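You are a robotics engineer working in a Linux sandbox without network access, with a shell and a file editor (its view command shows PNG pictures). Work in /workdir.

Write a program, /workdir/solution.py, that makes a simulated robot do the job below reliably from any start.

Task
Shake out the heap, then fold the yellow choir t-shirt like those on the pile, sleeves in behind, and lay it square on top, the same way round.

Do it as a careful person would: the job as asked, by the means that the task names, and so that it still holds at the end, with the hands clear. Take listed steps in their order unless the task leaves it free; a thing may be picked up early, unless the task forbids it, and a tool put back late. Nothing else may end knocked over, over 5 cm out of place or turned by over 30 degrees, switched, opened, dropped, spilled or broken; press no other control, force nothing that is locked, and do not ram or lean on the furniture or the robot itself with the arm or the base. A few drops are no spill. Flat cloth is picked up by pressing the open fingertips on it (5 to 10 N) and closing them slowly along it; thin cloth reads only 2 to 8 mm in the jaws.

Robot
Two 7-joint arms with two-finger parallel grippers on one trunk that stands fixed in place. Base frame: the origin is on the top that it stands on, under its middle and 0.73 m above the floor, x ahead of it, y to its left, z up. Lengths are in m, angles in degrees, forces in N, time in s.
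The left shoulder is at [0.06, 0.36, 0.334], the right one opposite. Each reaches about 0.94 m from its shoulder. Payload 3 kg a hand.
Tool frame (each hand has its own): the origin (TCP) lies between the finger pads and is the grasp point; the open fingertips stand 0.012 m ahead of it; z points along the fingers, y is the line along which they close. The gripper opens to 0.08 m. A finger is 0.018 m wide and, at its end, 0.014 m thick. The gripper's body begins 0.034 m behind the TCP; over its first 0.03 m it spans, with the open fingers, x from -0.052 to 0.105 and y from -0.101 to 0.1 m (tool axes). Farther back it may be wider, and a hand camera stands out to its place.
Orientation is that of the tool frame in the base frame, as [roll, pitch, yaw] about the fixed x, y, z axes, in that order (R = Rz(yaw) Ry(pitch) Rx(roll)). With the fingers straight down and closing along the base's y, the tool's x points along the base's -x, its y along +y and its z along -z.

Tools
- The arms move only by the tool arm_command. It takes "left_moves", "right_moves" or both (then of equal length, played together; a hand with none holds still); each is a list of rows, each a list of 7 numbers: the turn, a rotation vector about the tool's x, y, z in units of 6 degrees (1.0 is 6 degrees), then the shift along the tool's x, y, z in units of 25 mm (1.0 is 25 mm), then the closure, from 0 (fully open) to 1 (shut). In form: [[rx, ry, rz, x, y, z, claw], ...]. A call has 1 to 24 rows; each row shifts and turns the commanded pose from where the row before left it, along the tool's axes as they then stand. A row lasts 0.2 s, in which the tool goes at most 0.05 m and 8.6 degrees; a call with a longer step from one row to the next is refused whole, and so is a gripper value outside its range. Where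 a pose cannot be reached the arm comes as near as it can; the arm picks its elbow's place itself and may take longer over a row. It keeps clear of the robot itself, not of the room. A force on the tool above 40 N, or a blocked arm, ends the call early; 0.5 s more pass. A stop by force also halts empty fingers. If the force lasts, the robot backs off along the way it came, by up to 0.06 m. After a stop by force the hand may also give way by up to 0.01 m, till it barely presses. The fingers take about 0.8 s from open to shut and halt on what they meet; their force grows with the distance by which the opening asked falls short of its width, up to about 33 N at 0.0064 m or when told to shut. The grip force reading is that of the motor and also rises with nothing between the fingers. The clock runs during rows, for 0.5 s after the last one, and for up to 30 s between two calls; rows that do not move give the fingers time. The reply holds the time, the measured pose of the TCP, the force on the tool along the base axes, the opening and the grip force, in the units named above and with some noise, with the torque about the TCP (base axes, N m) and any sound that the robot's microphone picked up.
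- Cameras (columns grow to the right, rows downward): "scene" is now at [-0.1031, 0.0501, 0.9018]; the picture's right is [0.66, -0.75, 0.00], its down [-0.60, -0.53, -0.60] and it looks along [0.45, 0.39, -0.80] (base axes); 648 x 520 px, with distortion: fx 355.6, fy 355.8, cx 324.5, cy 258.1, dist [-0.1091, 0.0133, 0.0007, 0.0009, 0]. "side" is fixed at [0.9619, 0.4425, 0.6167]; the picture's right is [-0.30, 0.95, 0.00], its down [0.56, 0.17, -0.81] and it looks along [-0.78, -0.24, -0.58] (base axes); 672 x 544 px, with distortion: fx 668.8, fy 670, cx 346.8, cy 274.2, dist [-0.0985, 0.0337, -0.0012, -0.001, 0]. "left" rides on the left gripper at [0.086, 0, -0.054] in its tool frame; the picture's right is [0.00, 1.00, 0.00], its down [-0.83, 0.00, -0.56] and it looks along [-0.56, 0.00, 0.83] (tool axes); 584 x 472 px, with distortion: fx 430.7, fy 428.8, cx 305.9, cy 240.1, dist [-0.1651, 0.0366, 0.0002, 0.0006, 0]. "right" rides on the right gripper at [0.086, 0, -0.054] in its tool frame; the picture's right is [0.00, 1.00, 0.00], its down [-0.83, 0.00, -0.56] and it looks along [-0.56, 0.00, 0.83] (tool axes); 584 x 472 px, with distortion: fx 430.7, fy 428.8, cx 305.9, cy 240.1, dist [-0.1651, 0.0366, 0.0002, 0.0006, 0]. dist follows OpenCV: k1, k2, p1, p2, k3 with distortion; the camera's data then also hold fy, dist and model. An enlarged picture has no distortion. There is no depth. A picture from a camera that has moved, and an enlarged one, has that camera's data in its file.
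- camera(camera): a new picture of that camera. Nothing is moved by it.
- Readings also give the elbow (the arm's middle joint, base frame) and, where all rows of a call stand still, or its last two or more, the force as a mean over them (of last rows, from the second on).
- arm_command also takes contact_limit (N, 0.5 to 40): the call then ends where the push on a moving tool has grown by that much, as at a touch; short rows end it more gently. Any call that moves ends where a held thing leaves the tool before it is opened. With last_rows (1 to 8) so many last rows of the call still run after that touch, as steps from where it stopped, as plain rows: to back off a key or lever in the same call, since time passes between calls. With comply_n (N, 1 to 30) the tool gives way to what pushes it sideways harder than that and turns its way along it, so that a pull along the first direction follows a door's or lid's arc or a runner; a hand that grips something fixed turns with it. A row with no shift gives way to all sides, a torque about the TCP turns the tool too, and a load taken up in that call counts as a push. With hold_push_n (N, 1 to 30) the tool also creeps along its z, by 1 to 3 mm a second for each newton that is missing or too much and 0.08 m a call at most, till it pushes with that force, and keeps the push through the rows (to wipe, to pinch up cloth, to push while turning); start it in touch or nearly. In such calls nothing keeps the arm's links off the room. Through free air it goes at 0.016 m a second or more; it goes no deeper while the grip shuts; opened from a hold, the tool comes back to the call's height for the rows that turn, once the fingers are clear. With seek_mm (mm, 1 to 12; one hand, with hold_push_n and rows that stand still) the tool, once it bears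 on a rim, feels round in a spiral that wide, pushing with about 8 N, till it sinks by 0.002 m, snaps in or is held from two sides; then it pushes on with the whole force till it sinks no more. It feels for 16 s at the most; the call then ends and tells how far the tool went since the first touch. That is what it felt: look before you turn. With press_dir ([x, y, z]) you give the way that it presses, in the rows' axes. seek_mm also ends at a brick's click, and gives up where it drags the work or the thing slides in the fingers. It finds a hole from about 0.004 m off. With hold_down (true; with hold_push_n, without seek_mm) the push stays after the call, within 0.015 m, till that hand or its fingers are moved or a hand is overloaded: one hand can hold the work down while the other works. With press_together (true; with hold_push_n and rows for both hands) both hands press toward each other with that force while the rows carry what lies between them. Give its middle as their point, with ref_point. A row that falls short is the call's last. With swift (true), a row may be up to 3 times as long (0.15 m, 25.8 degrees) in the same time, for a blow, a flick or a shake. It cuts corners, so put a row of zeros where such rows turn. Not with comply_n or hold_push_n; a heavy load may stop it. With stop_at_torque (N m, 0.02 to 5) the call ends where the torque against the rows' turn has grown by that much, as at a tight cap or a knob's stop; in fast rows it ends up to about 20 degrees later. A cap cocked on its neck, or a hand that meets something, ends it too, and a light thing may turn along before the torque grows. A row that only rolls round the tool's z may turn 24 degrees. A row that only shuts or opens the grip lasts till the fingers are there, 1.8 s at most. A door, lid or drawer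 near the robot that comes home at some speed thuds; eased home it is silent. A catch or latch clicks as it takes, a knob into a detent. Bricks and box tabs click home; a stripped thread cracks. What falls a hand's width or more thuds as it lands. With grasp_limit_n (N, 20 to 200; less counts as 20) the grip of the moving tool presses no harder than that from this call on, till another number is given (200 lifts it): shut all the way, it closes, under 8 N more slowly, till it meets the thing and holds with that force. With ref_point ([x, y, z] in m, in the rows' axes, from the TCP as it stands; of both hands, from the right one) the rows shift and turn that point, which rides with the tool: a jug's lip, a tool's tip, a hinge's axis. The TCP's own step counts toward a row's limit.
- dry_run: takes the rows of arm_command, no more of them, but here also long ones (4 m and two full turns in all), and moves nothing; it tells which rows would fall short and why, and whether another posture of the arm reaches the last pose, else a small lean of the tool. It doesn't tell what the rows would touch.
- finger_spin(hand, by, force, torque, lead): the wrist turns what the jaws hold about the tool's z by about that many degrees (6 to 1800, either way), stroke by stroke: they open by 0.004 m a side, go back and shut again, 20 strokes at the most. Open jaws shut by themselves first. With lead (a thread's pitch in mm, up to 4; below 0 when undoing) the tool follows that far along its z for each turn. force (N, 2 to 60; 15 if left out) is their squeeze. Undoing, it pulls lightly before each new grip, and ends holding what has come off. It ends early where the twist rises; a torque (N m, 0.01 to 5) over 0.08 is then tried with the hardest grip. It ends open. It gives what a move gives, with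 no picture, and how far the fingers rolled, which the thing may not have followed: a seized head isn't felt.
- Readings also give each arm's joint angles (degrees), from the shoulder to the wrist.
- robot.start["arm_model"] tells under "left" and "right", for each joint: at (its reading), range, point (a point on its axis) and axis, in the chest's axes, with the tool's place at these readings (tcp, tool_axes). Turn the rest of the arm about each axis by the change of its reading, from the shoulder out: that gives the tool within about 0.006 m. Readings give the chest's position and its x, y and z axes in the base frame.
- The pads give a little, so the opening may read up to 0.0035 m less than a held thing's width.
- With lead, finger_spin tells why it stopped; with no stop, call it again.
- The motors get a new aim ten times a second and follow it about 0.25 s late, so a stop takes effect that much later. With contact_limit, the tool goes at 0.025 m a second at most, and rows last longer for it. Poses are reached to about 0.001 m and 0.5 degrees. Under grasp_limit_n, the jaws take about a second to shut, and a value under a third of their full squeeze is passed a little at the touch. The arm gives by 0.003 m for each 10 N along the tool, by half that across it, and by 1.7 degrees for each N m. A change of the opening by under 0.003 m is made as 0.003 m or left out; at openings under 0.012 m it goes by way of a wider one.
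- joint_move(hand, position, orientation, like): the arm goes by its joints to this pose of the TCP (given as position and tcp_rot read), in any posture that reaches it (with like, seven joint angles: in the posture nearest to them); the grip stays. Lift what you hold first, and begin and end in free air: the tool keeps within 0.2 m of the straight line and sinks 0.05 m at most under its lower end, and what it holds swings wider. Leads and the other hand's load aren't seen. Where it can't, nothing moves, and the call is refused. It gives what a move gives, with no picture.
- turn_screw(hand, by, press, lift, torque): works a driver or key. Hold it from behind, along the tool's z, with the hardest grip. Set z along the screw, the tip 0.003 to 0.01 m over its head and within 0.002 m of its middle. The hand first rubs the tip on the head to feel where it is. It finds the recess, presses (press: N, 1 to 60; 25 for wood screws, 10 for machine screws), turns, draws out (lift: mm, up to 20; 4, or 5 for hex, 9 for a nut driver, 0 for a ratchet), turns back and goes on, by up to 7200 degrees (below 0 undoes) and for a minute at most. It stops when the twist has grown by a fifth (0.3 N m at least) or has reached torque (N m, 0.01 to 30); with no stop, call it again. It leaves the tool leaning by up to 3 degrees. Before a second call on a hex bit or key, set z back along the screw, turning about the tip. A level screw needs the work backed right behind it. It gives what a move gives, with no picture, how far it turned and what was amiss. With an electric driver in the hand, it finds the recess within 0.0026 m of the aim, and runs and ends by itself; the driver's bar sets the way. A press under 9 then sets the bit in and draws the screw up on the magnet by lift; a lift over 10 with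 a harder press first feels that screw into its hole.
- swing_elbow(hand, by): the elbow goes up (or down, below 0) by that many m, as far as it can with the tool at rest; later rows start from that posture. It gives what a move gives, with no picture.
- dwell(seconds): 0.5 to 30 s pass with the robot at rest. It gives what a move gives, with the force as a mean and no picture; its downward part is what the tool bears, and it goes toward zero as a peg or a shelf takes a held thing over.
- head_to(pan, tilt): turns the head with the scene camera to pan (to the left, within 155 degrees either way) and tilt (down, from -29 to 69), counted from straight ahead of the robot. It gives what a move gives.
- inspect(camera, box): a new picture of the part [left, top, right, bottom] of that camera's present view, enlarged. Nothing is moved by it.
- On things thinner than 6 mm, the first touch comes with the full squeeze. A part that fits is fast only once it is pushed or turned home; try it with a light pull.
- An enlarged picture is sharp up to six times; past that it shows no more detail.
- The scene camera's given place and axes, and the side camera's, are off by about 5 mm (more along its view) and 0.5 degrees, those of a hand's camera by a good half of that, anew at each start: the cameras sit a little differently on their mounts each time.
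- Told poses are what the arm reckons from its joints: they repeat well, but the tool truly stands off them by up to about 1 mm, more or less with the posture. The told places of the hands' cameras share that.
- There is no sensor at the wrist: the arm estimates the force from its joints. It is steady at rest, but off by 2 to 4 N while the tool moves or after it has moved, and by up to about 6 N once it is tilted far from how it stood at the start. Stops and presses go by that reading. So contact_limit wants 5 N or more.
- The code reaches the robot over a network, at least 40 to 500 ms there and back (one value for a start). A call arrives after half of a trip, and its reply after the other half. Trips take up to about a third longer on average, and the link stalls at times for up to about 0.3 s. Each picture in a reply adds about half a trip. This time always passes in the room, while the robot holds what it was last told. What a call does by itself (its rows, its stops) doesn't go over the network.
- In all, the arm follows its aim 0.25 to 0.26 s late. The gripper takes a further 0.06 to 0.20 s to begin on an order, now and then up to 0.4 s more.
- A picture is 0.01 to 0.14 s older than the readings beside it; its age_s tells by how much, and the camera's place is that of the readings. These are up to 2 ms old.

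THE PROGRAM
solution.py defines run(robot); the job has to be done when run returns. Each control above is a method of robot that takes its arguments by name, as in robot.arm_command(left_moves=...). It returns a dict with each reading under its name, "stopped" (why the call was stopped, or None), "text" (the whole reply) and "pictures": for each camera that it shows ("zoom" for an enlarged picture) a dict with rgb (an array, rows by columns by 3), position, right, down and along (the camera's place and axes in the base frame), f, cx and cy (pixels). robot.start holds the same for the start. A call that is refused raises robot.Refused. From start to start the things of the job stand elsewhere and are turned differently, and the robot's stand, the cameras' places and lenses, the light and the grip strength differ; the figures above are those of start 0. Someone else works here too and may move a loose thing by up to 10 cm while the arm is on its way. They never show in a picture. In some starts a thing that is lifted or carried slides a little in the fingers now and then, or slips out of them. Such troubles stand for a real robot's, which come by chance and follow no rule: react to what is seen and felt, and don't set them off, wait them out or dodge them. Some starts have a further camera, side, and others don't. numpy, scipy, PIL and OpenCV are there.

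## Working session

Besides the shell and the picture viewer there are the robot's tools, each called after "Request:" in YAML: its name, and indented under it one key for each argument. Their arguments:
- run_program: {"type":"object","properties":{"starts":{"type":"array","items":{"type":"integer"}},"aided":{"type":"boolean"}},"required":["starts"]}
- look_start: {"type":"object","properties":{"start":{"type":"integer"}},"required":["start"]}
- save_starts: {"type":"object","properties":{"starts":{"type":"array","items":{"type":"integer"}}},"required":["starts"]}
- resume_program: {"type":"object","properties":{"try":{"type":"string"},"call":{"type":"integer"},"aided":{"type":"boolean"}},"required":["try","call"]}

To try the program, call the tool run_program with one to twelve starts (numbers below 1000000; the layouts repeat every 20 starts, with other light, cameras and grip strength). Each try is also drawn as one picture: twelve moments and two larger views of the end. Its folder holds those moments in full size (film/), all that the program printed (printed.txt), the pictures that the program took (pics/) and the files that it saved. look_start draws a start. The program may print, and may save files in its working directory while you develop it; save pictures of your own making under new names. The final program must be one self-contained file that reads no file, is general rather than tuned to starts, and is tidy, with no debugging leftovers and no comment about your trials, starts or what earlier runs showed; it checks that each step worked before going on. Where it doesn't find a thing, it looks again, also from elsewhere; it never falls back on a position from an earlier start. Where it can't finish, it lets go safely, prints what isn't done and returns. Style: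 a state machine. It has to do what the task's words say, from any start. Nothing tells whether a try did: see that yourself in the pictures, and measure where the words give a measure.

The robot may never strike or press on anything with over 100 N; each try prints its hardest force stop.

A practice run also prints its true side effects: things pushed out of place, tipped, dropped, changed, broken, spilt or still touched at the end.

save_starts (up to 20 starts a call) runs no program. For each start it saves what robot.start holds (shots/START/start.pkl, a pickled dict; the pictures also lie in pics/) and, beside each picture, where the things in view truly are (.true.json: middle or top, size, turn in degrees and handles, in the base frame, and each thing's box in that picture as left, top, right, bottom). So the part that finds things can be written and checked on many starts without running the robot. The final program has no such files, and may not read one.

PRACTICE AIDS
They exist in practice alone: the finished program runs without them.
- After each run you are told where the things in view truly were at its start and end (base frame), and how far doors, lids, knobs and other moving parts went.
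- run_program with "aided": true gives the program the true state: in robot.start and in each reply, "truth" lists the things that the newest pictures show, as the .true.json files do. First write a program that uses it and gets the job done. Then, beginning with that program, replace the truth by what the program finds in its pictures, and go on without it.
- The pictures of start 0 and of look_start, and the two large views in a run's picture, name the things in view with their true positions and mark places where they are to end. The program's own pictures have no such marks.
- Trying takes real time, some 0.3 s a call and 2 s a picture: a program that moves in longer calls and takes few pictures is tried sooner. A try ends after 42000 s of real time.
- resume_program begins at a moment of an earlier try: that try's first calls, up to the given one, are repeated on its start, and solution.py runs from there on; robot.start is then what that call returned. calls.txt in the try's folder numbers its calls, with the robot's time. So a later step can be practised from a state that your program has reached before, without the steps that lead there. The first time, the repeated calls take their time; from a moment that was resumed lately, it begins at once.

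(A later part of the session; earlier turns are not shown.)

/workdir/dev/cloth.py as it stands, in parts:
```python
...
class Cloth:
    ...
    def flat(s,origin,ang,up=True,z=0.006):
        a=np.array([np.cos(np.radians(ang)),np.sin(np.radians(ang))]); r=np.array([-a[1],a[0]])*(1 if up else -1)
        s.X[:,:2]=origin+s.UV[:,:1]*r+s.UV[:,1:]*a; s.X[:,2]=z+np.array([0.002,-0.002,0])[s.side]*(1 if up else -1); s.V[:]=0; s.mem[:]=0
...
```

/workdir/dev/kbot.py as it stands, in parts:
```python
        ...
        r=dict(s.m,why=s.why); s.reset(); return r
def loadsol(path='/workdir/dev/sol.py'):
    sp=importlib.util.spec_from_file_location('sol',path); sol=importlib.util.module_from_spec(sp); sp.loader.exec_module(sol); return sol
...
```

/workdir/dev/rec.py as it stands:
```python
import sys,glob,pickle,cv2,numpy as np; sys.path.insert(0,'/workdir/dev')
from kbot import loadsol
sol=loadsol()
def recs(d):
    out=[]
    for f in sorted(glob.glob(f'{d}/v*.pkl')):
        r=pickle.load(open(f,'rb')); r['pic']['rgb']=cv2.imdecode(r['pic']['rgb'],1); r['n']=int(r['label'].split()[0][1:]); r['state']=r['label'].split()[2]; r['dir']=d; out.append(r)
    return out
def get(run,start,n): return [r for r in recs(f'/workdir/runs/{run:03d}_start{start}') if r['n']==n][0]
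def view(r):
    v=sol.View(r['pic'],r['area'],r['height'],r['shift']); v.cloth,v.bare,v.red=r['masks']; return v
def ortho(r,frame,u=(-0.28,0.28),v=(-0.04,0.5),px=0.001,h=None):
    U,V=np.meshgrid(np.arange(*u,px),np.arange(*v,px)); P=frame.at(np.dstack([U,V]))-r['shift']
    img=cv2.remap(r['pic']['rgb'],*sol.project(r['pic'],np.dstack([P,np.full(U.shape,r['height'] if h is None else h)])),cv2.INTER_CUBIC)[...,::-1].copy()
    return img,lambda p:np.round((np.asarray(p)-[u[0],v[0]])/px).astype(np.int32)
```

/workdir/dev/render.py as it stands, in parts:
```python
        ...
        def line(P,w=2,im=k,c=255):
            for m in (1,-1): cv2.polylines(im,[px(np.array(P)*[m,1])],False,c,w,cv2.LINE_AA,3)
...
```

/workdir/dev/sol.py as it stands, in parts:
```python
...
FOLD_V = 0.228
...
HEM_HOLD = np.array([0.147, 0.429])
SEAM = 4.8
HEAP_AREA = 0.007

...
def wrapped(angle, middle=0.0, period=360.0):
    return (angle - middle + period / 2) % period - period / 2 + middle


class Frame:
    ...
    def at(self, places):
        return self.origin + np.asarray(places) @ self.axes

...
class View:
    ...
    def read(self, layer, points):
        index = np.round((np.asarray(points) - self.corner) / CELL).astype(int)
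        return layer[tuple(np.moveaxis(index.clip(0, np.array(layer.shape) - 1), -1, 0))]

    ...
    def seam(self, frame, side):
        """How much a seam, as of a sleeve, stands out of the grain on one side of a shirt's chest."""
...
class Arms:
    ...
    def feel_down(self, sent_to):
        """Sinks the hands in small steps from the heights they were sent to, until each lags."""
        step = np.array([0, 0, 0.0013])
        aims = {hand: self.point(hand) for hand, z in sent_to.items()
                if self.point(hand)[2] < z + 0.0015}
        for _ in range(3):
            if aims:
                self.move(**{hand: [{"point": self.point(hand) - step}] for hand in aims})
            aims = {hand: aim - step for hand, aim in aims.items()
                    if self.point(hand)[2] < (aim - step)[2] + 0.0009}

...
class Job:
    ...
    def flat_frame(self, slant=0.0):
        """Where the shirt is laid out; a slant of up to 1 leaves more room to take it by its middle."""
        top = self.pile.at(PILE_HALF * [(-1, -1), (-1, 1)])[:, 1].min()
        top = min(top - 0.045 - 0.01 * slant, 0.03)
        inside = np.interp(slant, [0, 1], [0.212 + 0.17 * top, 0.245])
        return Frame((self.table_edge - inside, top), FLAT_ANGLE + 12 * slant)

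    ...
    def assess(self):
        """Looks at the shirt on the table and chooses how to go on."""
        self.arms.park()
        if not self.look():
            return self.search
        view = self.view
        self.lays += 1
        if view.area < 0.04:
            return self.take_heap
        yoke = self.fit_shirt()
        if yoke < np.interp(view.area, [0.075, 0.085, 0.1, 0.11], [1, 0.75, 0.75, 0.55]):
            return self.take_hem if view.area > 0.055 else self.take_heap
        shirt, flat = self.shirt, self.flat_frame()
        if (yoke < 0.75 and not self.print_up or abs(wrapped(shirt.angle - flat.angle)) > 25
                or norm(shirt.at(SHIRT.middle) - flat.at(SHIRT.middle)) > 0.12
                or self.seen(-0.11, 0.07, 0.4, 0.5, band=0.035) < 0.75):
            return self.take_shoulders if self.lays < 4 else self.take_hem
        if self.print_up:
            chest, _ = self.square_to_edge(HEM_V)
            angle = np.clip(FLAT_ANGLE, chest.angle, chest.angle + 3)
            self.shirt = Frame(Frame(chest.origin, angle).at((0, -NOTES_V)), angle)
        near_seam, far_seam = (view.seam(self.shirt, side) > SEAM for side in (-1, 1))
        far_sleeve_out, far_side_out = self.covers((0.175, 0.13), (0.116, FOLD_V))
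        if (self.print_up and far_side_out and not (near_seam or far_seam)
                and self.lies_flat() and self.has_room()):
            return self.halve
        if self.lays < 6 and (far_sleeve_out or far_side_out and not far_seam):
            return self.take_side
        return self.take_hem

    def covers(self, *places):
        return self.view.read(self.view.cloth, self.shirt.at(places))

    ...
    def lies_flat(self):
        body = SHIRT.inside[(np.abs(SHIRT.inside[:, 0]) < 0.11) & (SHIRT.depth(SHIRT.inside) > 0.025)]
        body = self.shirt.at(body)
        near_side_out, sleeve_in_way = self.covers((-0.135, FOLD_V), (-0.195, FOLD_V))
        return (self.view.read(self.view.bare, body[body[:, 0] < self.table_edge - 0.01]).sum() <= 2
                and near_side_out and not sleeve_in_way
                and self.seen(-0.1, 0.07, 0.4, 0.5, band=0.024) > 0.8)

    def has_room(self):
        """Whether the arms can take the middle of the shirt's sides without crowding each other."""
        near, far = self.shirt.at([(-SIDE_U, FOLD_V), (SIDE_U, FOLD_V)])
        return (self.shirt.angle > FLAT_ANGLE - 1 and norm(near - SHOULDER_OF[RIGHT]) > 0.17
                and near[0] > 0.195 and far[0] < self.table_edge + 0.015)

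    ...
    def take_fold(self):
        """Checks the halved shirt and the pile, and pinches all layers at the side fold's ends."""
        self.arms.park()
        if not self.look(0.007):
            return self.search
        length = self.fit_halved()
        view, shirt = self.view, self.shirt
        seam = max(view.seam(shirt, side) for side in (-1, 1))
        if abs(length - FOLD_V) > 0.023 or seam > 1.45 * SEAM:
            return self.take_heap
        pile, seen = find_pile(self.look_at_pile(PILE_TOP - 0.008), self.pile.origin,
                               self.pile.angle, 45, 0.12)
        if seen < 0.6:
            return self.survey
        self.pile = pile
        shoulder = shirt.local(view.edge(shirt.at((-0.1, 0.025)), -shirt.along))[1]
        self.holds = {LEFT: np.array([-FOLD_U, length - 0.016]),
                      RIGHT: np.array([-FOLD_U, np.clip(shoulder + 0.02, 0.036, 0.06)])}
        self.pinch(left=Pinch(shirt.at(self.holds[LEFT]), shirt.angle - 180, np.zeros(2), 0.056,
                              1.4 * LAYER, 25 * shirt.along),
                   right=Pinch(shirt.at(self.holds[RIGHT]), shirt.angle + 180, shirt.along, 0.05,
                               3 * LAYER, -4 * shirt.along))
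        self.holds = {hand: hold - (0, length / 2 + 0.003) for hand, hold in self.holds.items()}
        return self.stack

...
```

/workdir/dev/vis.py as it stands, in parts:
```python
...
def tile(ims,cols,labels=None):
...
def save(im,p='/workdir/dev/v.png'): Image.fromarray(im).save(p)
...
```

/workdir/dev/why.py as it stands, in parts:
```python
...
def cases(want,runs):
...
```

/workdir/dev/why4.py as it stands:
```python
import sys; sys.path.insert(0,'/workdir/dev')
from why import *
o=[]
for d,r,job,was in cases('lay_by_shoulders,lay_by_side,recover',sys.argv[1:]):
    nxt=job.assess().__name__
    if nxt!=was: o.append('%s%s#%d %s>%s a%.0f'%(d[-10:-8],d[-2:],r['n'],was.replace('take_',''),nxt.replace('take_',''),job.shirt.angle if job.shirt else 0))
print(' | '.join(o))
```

View /workdir/dev/v.png

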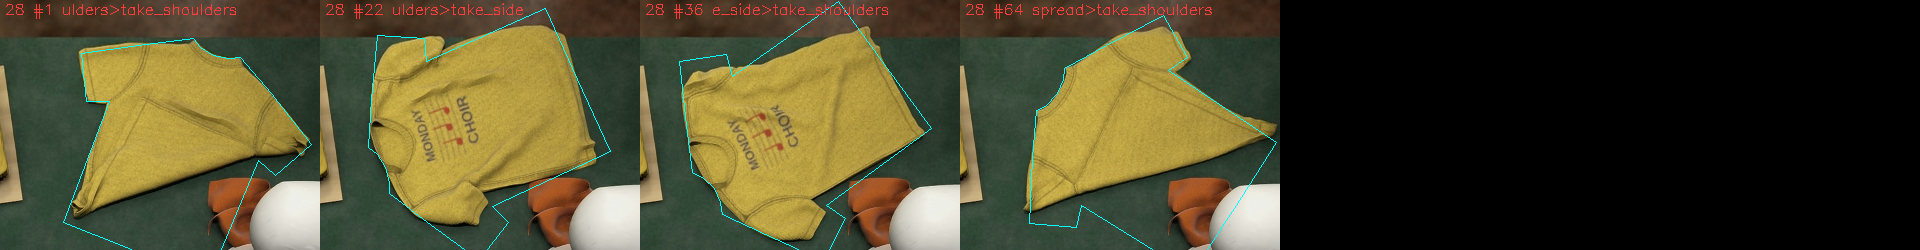

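```bash
cd /workdir; cat > dev/why5.py <<'E'
import sys; sys.path.insert(0,'/workdir/dev')
from why import *
from vis import top,tile,save
ims=[];labs=[]
for d,r,job,was in cases('lay_by_shoulders,lay_by_side',sys.argv[2:]):
    nxt=job.assess().__name__; s=job.shirt; v=job.view
    if s is None or not eval(sys.argv[1]): continue
    se=[v.seam(s,k) for k in(-1,1)]; t='%s%s#%d'%(d[-10:-8],d[-2:],r['n']); near,far=s.at([(-0.157,0.228),(0.157,0.228)])
    print(t,was,nxt,'up%d a%.0f'%(job.print_up,s.angle),'seam %.1f %.1f'%tuple(se),job.covers((0.175,0.13),(0.116,0.228),(-0.135,0.228),(-0.195,0.228)).astype(int),'flat',job.lies_flat(),'room',job.has_room(),'nx%.3f fx%+.3f'%(near[0],far[0]-job.table_edge))
    im,px=ortho(r,s,(-0.25,0.25),(-0.03,0.47),0.0016); im=np.ascontiguousarray(im[...,::-1])
    for u in(-0.085,0.085): cv2.line(im,px((u,0)),px((u,0.23)),(255,0,0),1)
    for u in(-0.195,-0.135,0.116): cv2.circle(im,px((u,0.228)),2,(0,0,255))
    ims.append(im); labs.append(t+' %s s%.1f,%.1f'%(nxt[-5:],*se))
save(tile(ims,6,labs))
E
python - <<'E'
s=open('/workdir/dev/sol.py').read()
a="abs(wrapped(shirt.angle - flat.angle)) > 25"
assert s.count(a)==1
s=s.replace("        shirt, flat = self.shirt, self.flat_frame()\n","        shirt, flat = self.shirt, self.flat_frame(0.5)\n").replace(a,"abs(wrapped(shirt.angle - flat.angle)) > 28").replace("(aim - step)[2] + 0.0009","(aim - step)[2] + 0.0011")
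open('/workdir/dev/sol.py','w').write(s)
E
python dev/why5.py True 024
```

```text
2428#1 take_shoulders take_shoulders up0 a158 seam 9.0 6.4 [1 0 1 0] flat False room True nx0.365 fx-0.290
2428#22 take_side take_side up1 a-78 seam 3.1 5.9 [1 1 1 0] flat True room True nx0.229 fx-0.004
2428#36 take_shoulders take_hem up1 a-56 seam 2.3 2.9 [0 0 1 0] flat True room True nx0.267 fx-0.013
```

View /workdir/dev/v.png

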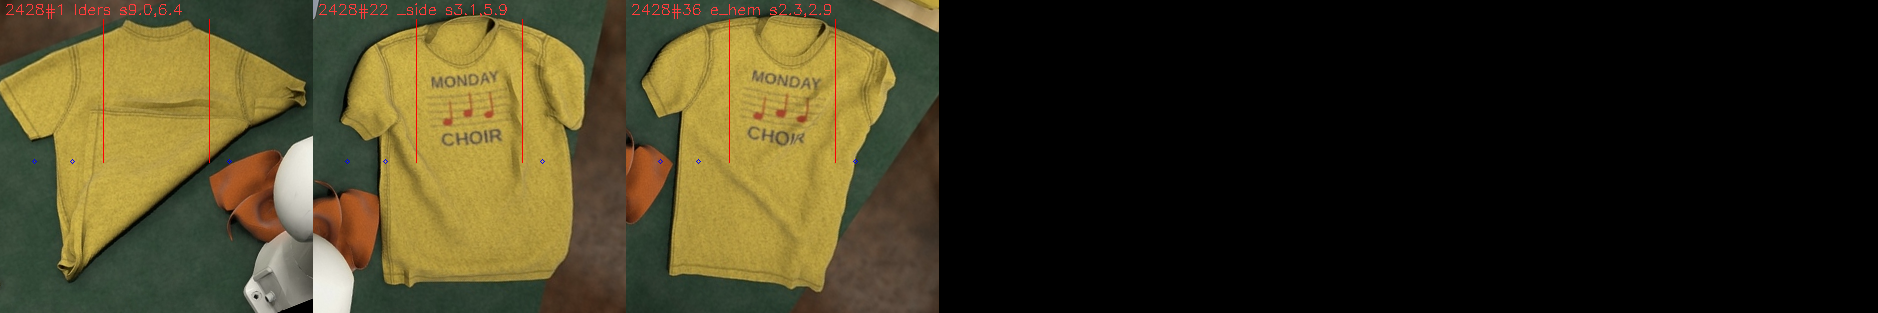

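```bash
cd /workdir; python - <<'E'
s=open('dev/sol.py').read()
def rep(a,b,n=1):
    global s
    assert s.count(a)==n,(a,s.count(a)); s=s.replace(a,b)
rep('''        near_seam, far_seam = (view.seam(self.shirt, side) > SEAM for side in (-1, 1))
        far_sleeve_out, far_side_out = self.covers((0.175, 0.13), (0.116, FOLD_V))
        if (self.print_up and far_side_out and not (near_seam or far_seam)
                and self.lies_flat() and self.has_room()):
            return self.halve
        if self.lays < 6 and (far_sleeve_out or far_side_out and not far_seam):
            return self.take_side
        return self.take_hem

''','''        near_clear, far_clear = self.chest_clear(SEAM)
        far_sleeve_out, far_side_out = self.covers(SLEEVE_ROOT, (0.116, FOLD_V))
        if (self.print_up and far_side_out and near_clear and far_clear
                and self.lies_flat() and self.has_room()):
            return self.halve
        if self.lays < 6 and (far_sleeve_out or far_side_out and far_clear):
            return self.take_side
        return self.take_hem

    def chest_clear(self, seam):
        """For either side, whether no sleeve or deep fold lies across the chest."""
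        sleeves_out = self.covers(SLEEVE_ROOT * (-1, 1), SLEEVE_ROOT)
        return [self.view.seam(self.shirt, side) < (DEEP_FOLD if out else seam)
                for side, out in zip((-1, 1), sleeves_out)]

''')
rep('''        seam = max(view.seam(shirt, side) for side in (-1, 1))
        if abs(length - FOLD_V) > 0.023 or seam > 1.45 * SEAM:
''','''        if abs(length - FOLD_V) > 0.023 or not all(self.chest_clear(1.45 * SEAM)):
''')
rep('''SEAM = 4.8
''','''SLEEVE_ROOT = np.array([0.178, 0.13])
SEAM, DEEP_FOLD = 4.8, 12.0  # contrast of a line on the shirt to the cloth's grain
''')
open('dev/sol.py','w').write(s)
E
python dev/why4.py 019 020 022 024; python dev/why5.py "nxt=='halve' and (was!='halve' or max(v.seam(s,k) for k in (-1,1))>4)" 019 020 022 024 | cut -c1-120
```

```text
1922#184 search>heap a0 | 1925#93 hem>side a-42 | 1927#51 hem>side a-80 | 1927#141 shoulders>hem a-2 | 1933#145 halve>side a-80 | 2024#185 hem>side a-71 | 2036#184 side>halve a-80 | 2036#198 side>hem a-66 | 2036#212 side>hem a-68 | 2036#214 side>hem a-68 | 2036#216 side>hem a-67 | 2036#218 side>hem a-68 | 2036#338 >side a-69 | 2223#103 side>hem a-70 | 2223#161 side>halve a-77 | 2223#175 side>halve a-65 | 2223#189 hem>halve a-63 | 2223#236 side>halve a-75 | 2223#320 side>halve a-77 | 2223#384 side>halve a-79 | 2223#398 shoulders>halve a-74 | 2226#76 side>halve a-78 | 2228#77 hem>side a-74 | 2228#255 halve>side a-75 | 2228#267 halve>side a-76 | 2231#60 side>halve a-73 | 2231#74 shoulders>hem a-83 | 2235#189 halve>side a-80 | 2235#260 shoulders>halve a-79 | 2237#232 halve>hem a-67 | 2237#244 hem>halve a-70 | 2237#278 side>hem a-73 | 2237#357 hem>halve a-80 | 2237#493 side>halve a-76 | 2247#191 side>halve a-78 | 2256#76 side>halve a-79 | 2256#90 side>halve a-68 | 2256#283 hem>shoulders a-86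 | 2256#469 hem>shoulders a-74 | 2428#22 side>halve a-78 | 2428#36 shoulders>hem a-56
2036#184 take_side halve up1 a-80 seam 2.4 2.5 [0 1 1 0] flat True room True nx0.217 fx-0.008
2223#161 take_side halve up1 a-77 seam 4.5 5.0 [1 1 1 0] flat True room True nx0.238 fx-0.004
2223#175 take_side halve up1 a-65 seam 2.7 2.4 [0 1 1 0] flat True room True nx0.244 fx-0.019
2223#189 take_hem halve up1 a-63 seam 2.7 2.4 [0 1 1 0] flat True room True nx0.245 fx-0.023
2223#236 take_side halve up1 a-75 seam 10.5 2.1 [1 1 1 0] flat True room True nx0.227 fx-0.017
2223#320 take_side halve up1 a-77 seam 2.4 2.3 [1 1 1 0] flat True room True nx0.231 fx-0.011
2223#384 take_side halve up1 a-79 seam 2.7 2.3 [1 1 1 0] flat True room True nx0.226 fx-0.014
2223#398 take_shoulders halve up1 a-74 seam 2.4 2.5 [0 1 1 0] flat True room True nx0.260 fx+0.014
2226#76 take_side halve up1 a-78 seam 2.6 2.3 [0 1 1 0] flat True room True nx0.219 fx-0.016
2231#60 take_side halve up1 a-73 seam 2.2 2.0 [1 1 1 0] flat True room True nx0.242 fx-0.002
2235#260 take_shoulders halve up1 a-79 seam 2.3 2.4 [0 1 1 0] flat True room True nx0.209 fx-0.023
2237#357 take_hem halve up1 a-80 seam 2.5 4.1 [1 1 1 0] flat True room True nx0.216 fx-0.013
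2237#493 take_side halve up1 a-76 seam 2.5 2.4 [1 1 1 0] flat True room True nx0.231 fx-0.003
2247#191 take_side halve up1 a-78 seam 2.4 2.4 [1 1 1 0] flat True room True nx0.221 fx-0.013
2256#76 take_side halve up1 a-79 seam 2.6 2.5 [0 1 1 0] flat True room True nx0.215 fx-0.021
2256#90 take_side halve up1 a-68 seam 2.6 2.2 [0 1 1 0] flat True room True nx0.250 fx-0.003
2428#22 take_side halve up1 a-78 seam 3.1 5.9 [1 1 1 0] flat True room True nx0.229 fx-0.004
```

View /workdir/dev/v.png

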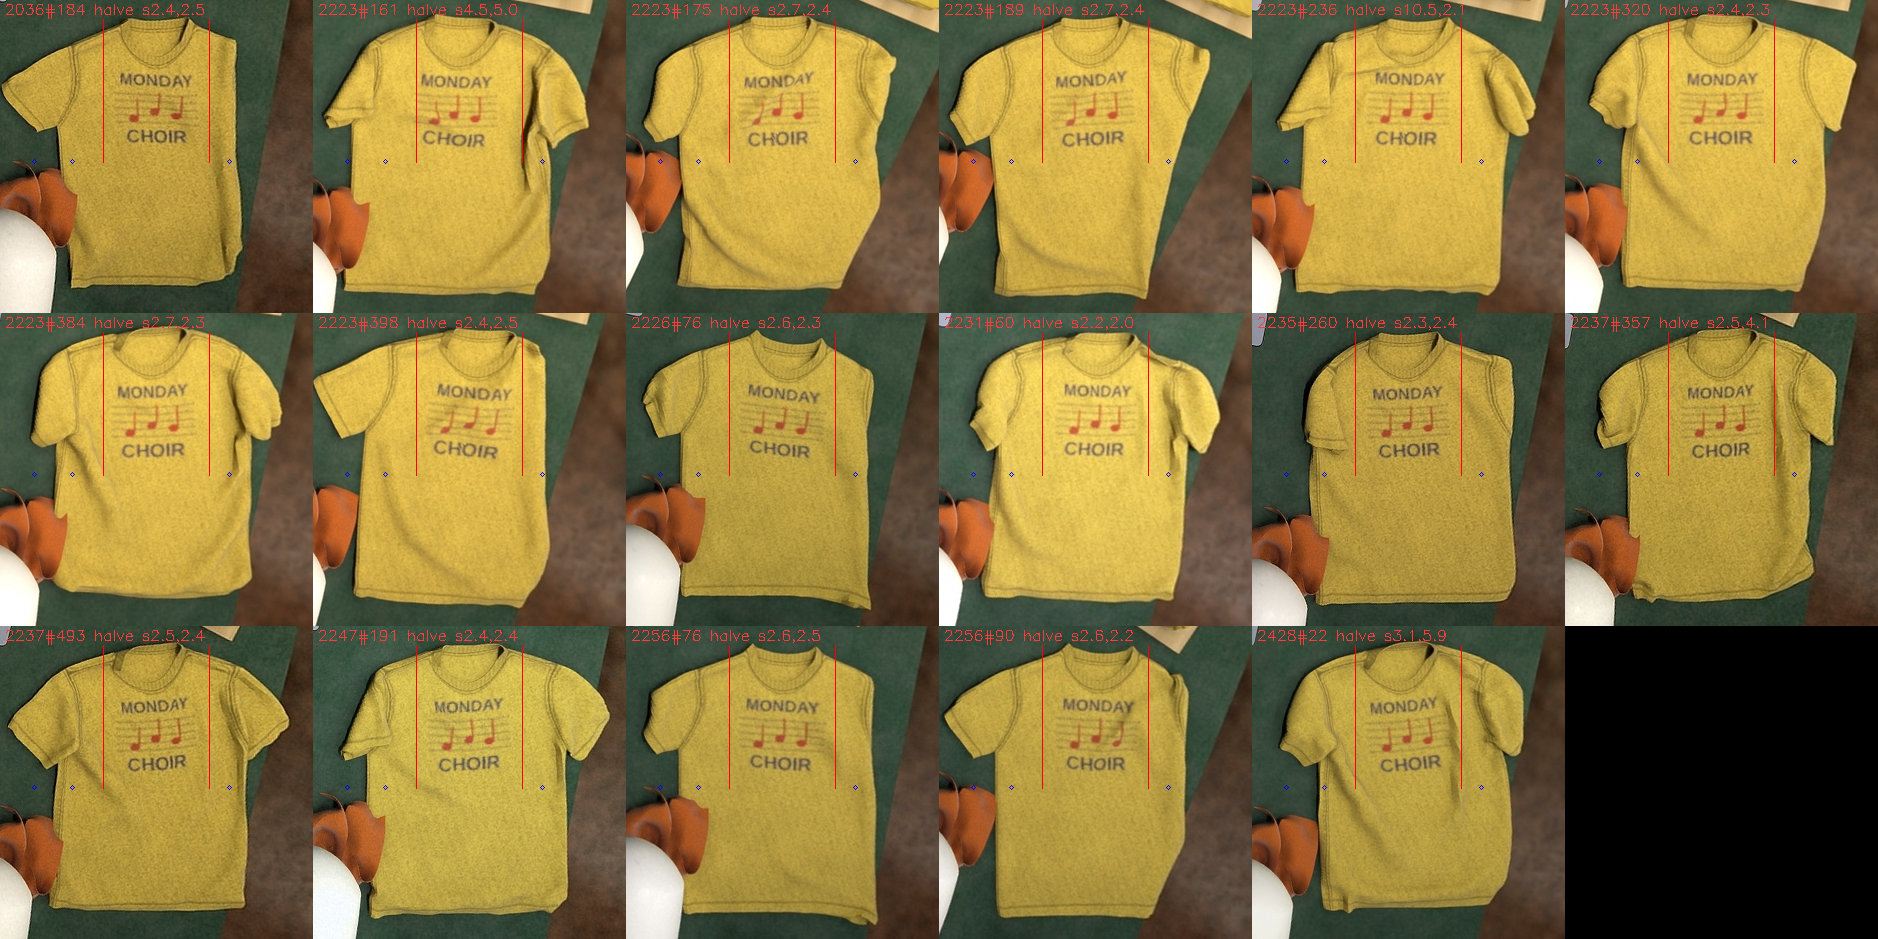

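```bash
cd /workdir && cp dev/sol.py dev/sol_025.py && wc -l dev/sol.py && cat dev/build.sh && cat dev/wrap.py && ls runs | tail -20
```

```text
1224 dev/sol.py
#!/bin/sh
cd /workdir; cat dev/sol.py dev/wrap.py "$@" > solution.py; python3 -c "import ast;ast.parse(open('/workdir/solution.py').read())"


# ================================================================ development wrapper
import time as _time, pickle as _pickle
_Q, _LOG, _VIEWS, _T0 = [], [], [], _time.time()
def _fmt(v):
    if isinstance(v, (np.ndarray, np.floating, float)): return str(np.round(v, 3).tolist())
    return str(v)
def log(*a):
    _LOG.append(" ".join(map(_fmt, a))); open("log.txt", "w").write("\n".join(_LOG) + "\n")
class Proxy:
    def __init__(s, r): s.r, s.start, s.Refused, s.n, s.t, s.truth = r, r.start, r.Refused, 0, r.start["time_s"], None
    def __getattr__(s, name):
        def call(**k):
            rep = getattr(s.r, name)(**k); s.n += 1; s.t = rep.get("time_s", s.t)
            T = rep.get("truth") or []; T = T if isinstance(T, list) else T["things"]
            T = [t for t in T if t["name"].startswith("yellow")]
            if name in ("camera", "inspect"): s.truth = T[0] if T else None
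            _Q.append((s.n, name, k, {a: b for a, b in rep.items() if a not in ("pictures", "truth")})); _pickle.dump(_Q, open("calls.pkl", "wb"))
            if name in ("arm_command", "joint_move", "swing_elbow"):
                hs = [h for h in HANDS if h + "_moves" in k or k.get("hand") == h]
                odd = [l[:170] for l in rep["text"].split("\n") if any(w in l for w in ("reach", "stopped", "leant", "thud", "touch", "slid"))]
                log(f"  #{s.n} t={s.t:.1f} r={_time.time()-_T0:.0f}", name[0], *[f"| {h[0]}{len(k.get(h+'_moves',''))} {np.round(rep[h+'_position'],3).tolist()} F{rep[h+'_contact_force']} g{rep[h+'_finger_gap']*1000:.1f} e{rep[h+'_elbow'][0]:.2f},{rep[h+'_elbow'][1]:.2f} q3={rep[h+'_joint angles'][2]:.0f}" for h in hs], *odd)
            return rep
        return call
_init, _fit, _off = View.__init__, View.fit, View.offset_to
def _vinit(self, picture, area, height=0.003, shift=(0.0, 0.0)):
    _init(self, picture, area, height, shift)
    self.rec = dict(pic=picture, area=area, height=height, shift=np.array(shift), frames=[], marks=[], label=f"#{_P.n} {_P.t:.0f}s {_P.state}", truth=_P.truth, view=self)
    _VIEWS.append(self.rec)
def _vfit(self, outline, *a):
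    f = _fit(self, outline, *a); self.rec["frames"].append(f.at(outline.ring)); outline in (YOKE, SHIRT) or log("    fit", f.origin, f.angle, "match", float(self.match(outline, f).mean())); return f
def _voff(self, close, *k):
    r = _off(self, close, *k); log("    offset", r[0], "agree", r[1]); close.rec["marks"].append(close.points.mean((0, 1)) + r[0]); return r
View.__init__, View.fit, View.offset_to = _vinit, _vfit, _voff
_count = [0]
def _dump():
    while _VIEWS:
        r = _VIEWS.pop(0); v = r.pop("view"); r["masks"] = (v.cloth, v.bare, v.red); r["pic"] = dict(r["pic"]); r["pic"]["rgb"] = cv2.imencode(".jpg", r["pic"]["rgb"], [1, 96])[1]
        _pickle.dump(r, open(f"v{_count[0]:03d}.pkl", "wb")); _count[0] += 1
class DevJob(Job):
    def step(self, state):
        _P.state = state.__name__; log(f"== {state.__name__} after #{_P.n} t={_P.t:.1f} holding={sorted(self.arms.holding)}")
        if state.__name__ in ("pat", "check"): snap()
        if state.__name__ in STOP_AT: self.done = True; return None
        try: return state()
        except Exception as e:
            log("   TROUBLE", repr(e)); raise
        finally: _dump()
    def look(self, *a):
        r = super().look(*a); t = _P.truth
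        log("    look", r, "area", float(self.view.area), "edge", self.table_edge, "shift", self.shift, *(("truth", t["own_corners"], "neck", t["neck"], "open", t["lies_open"]) if t else ())); return r
    def pinch(self, **p):
        for h, q in p.items(): log("    pinch", h, q.place, "yaw", float(q.yaw)); self.view.rec["marks"].append(q.place)
        return super().pinch(**p)
    def hanging_length(self, top):
        r = super().hanging_length(top); t = _P.truth; log("    length", r, *((t["own_corners"],) if t else ())); return r
    def seen(self, *a, **k):
        r = super().seen(*a, **k); log("    seen", a[:4], r); return r
    def fit_shirt(self):
        r = super().fit_shirt(); self.view.rec["frames"] = [self.shirt.at(SHIRT.ring)]; log("    yoke", float(r), self.shirt.origin, self.shirt.angle, "print_up", self.print_up, "red", int(self.view.red.sum()), "seams", self.view.seam(self.shirt, -1), self.view.seam(self.shirt, 1), "right at", self.shirt.local(self.arms.point(RIGHT))); return r
SNAP_IN, SNAP_ROWS, SNAP_CAMS, _snaps = (), 24, ("side",), [0]
_play = Arms.play
def snap(cams=None):
    for c in cams or SNAP_CAMS:
        try: rgb = _P.camera(camera=c)["pictures"][c]["rgb"]
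        except (_P.Refused, KeyError): continue
        cv2.imwrite(f"s{_snaps[0]:03d}_{_P.n}_{_P.state}_{c}.jpg", rgb[..., ::-1]); _snaps[0] += 1
        if _P.truth: log("    truth", _P.truth["own_corners"], _P.truth["neck"], "centre", _P.truth["centre"], "top", _P.truth.get("top_z"), "corners", _P.truth.get("corners"))
def _splay(self, paths, **o):
    if _P.state not in SNAP_IN or not self.holding: return _play(self, paths, **o)
    n = len(next(iter(paths.values()))); k = int(np.ceil(n / np.ceil(n / SNAP_ROWS)))
    for i in range(0, n, k):
        _play(self, {h: p[i:i + k] for h, p in paths.items()}, **o); snap()
Arms.play = _splay
_shake = Arms.shake
def _sshake(self, n):
    _shake(self, n)
    if _P.state in ("lay_by_shoulders",): snap(("side",) if "side" in _P.start["pictures"] else ("scene",))
Arms.shake = _sshake
STOP_AT = ()
TIME_LIMIT = 900.0
def run(robot):
    global _P
    _P = Proxy(robot); _P.state = "start"
    job = DevJob(_P); job.run(); log("END done", job.done, "t", _P.t, "real", _time.time() - _T0)
    return job
020_start24
020_start29
020_start30
020_start32
020_start36
021_start30
022_start21
022_start23
022_start26
022_start28
022_start31
022_start34
022_start35
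022_start37
022_start45
022_start47
022_start50
022_start56
023_start28
024_start28
```

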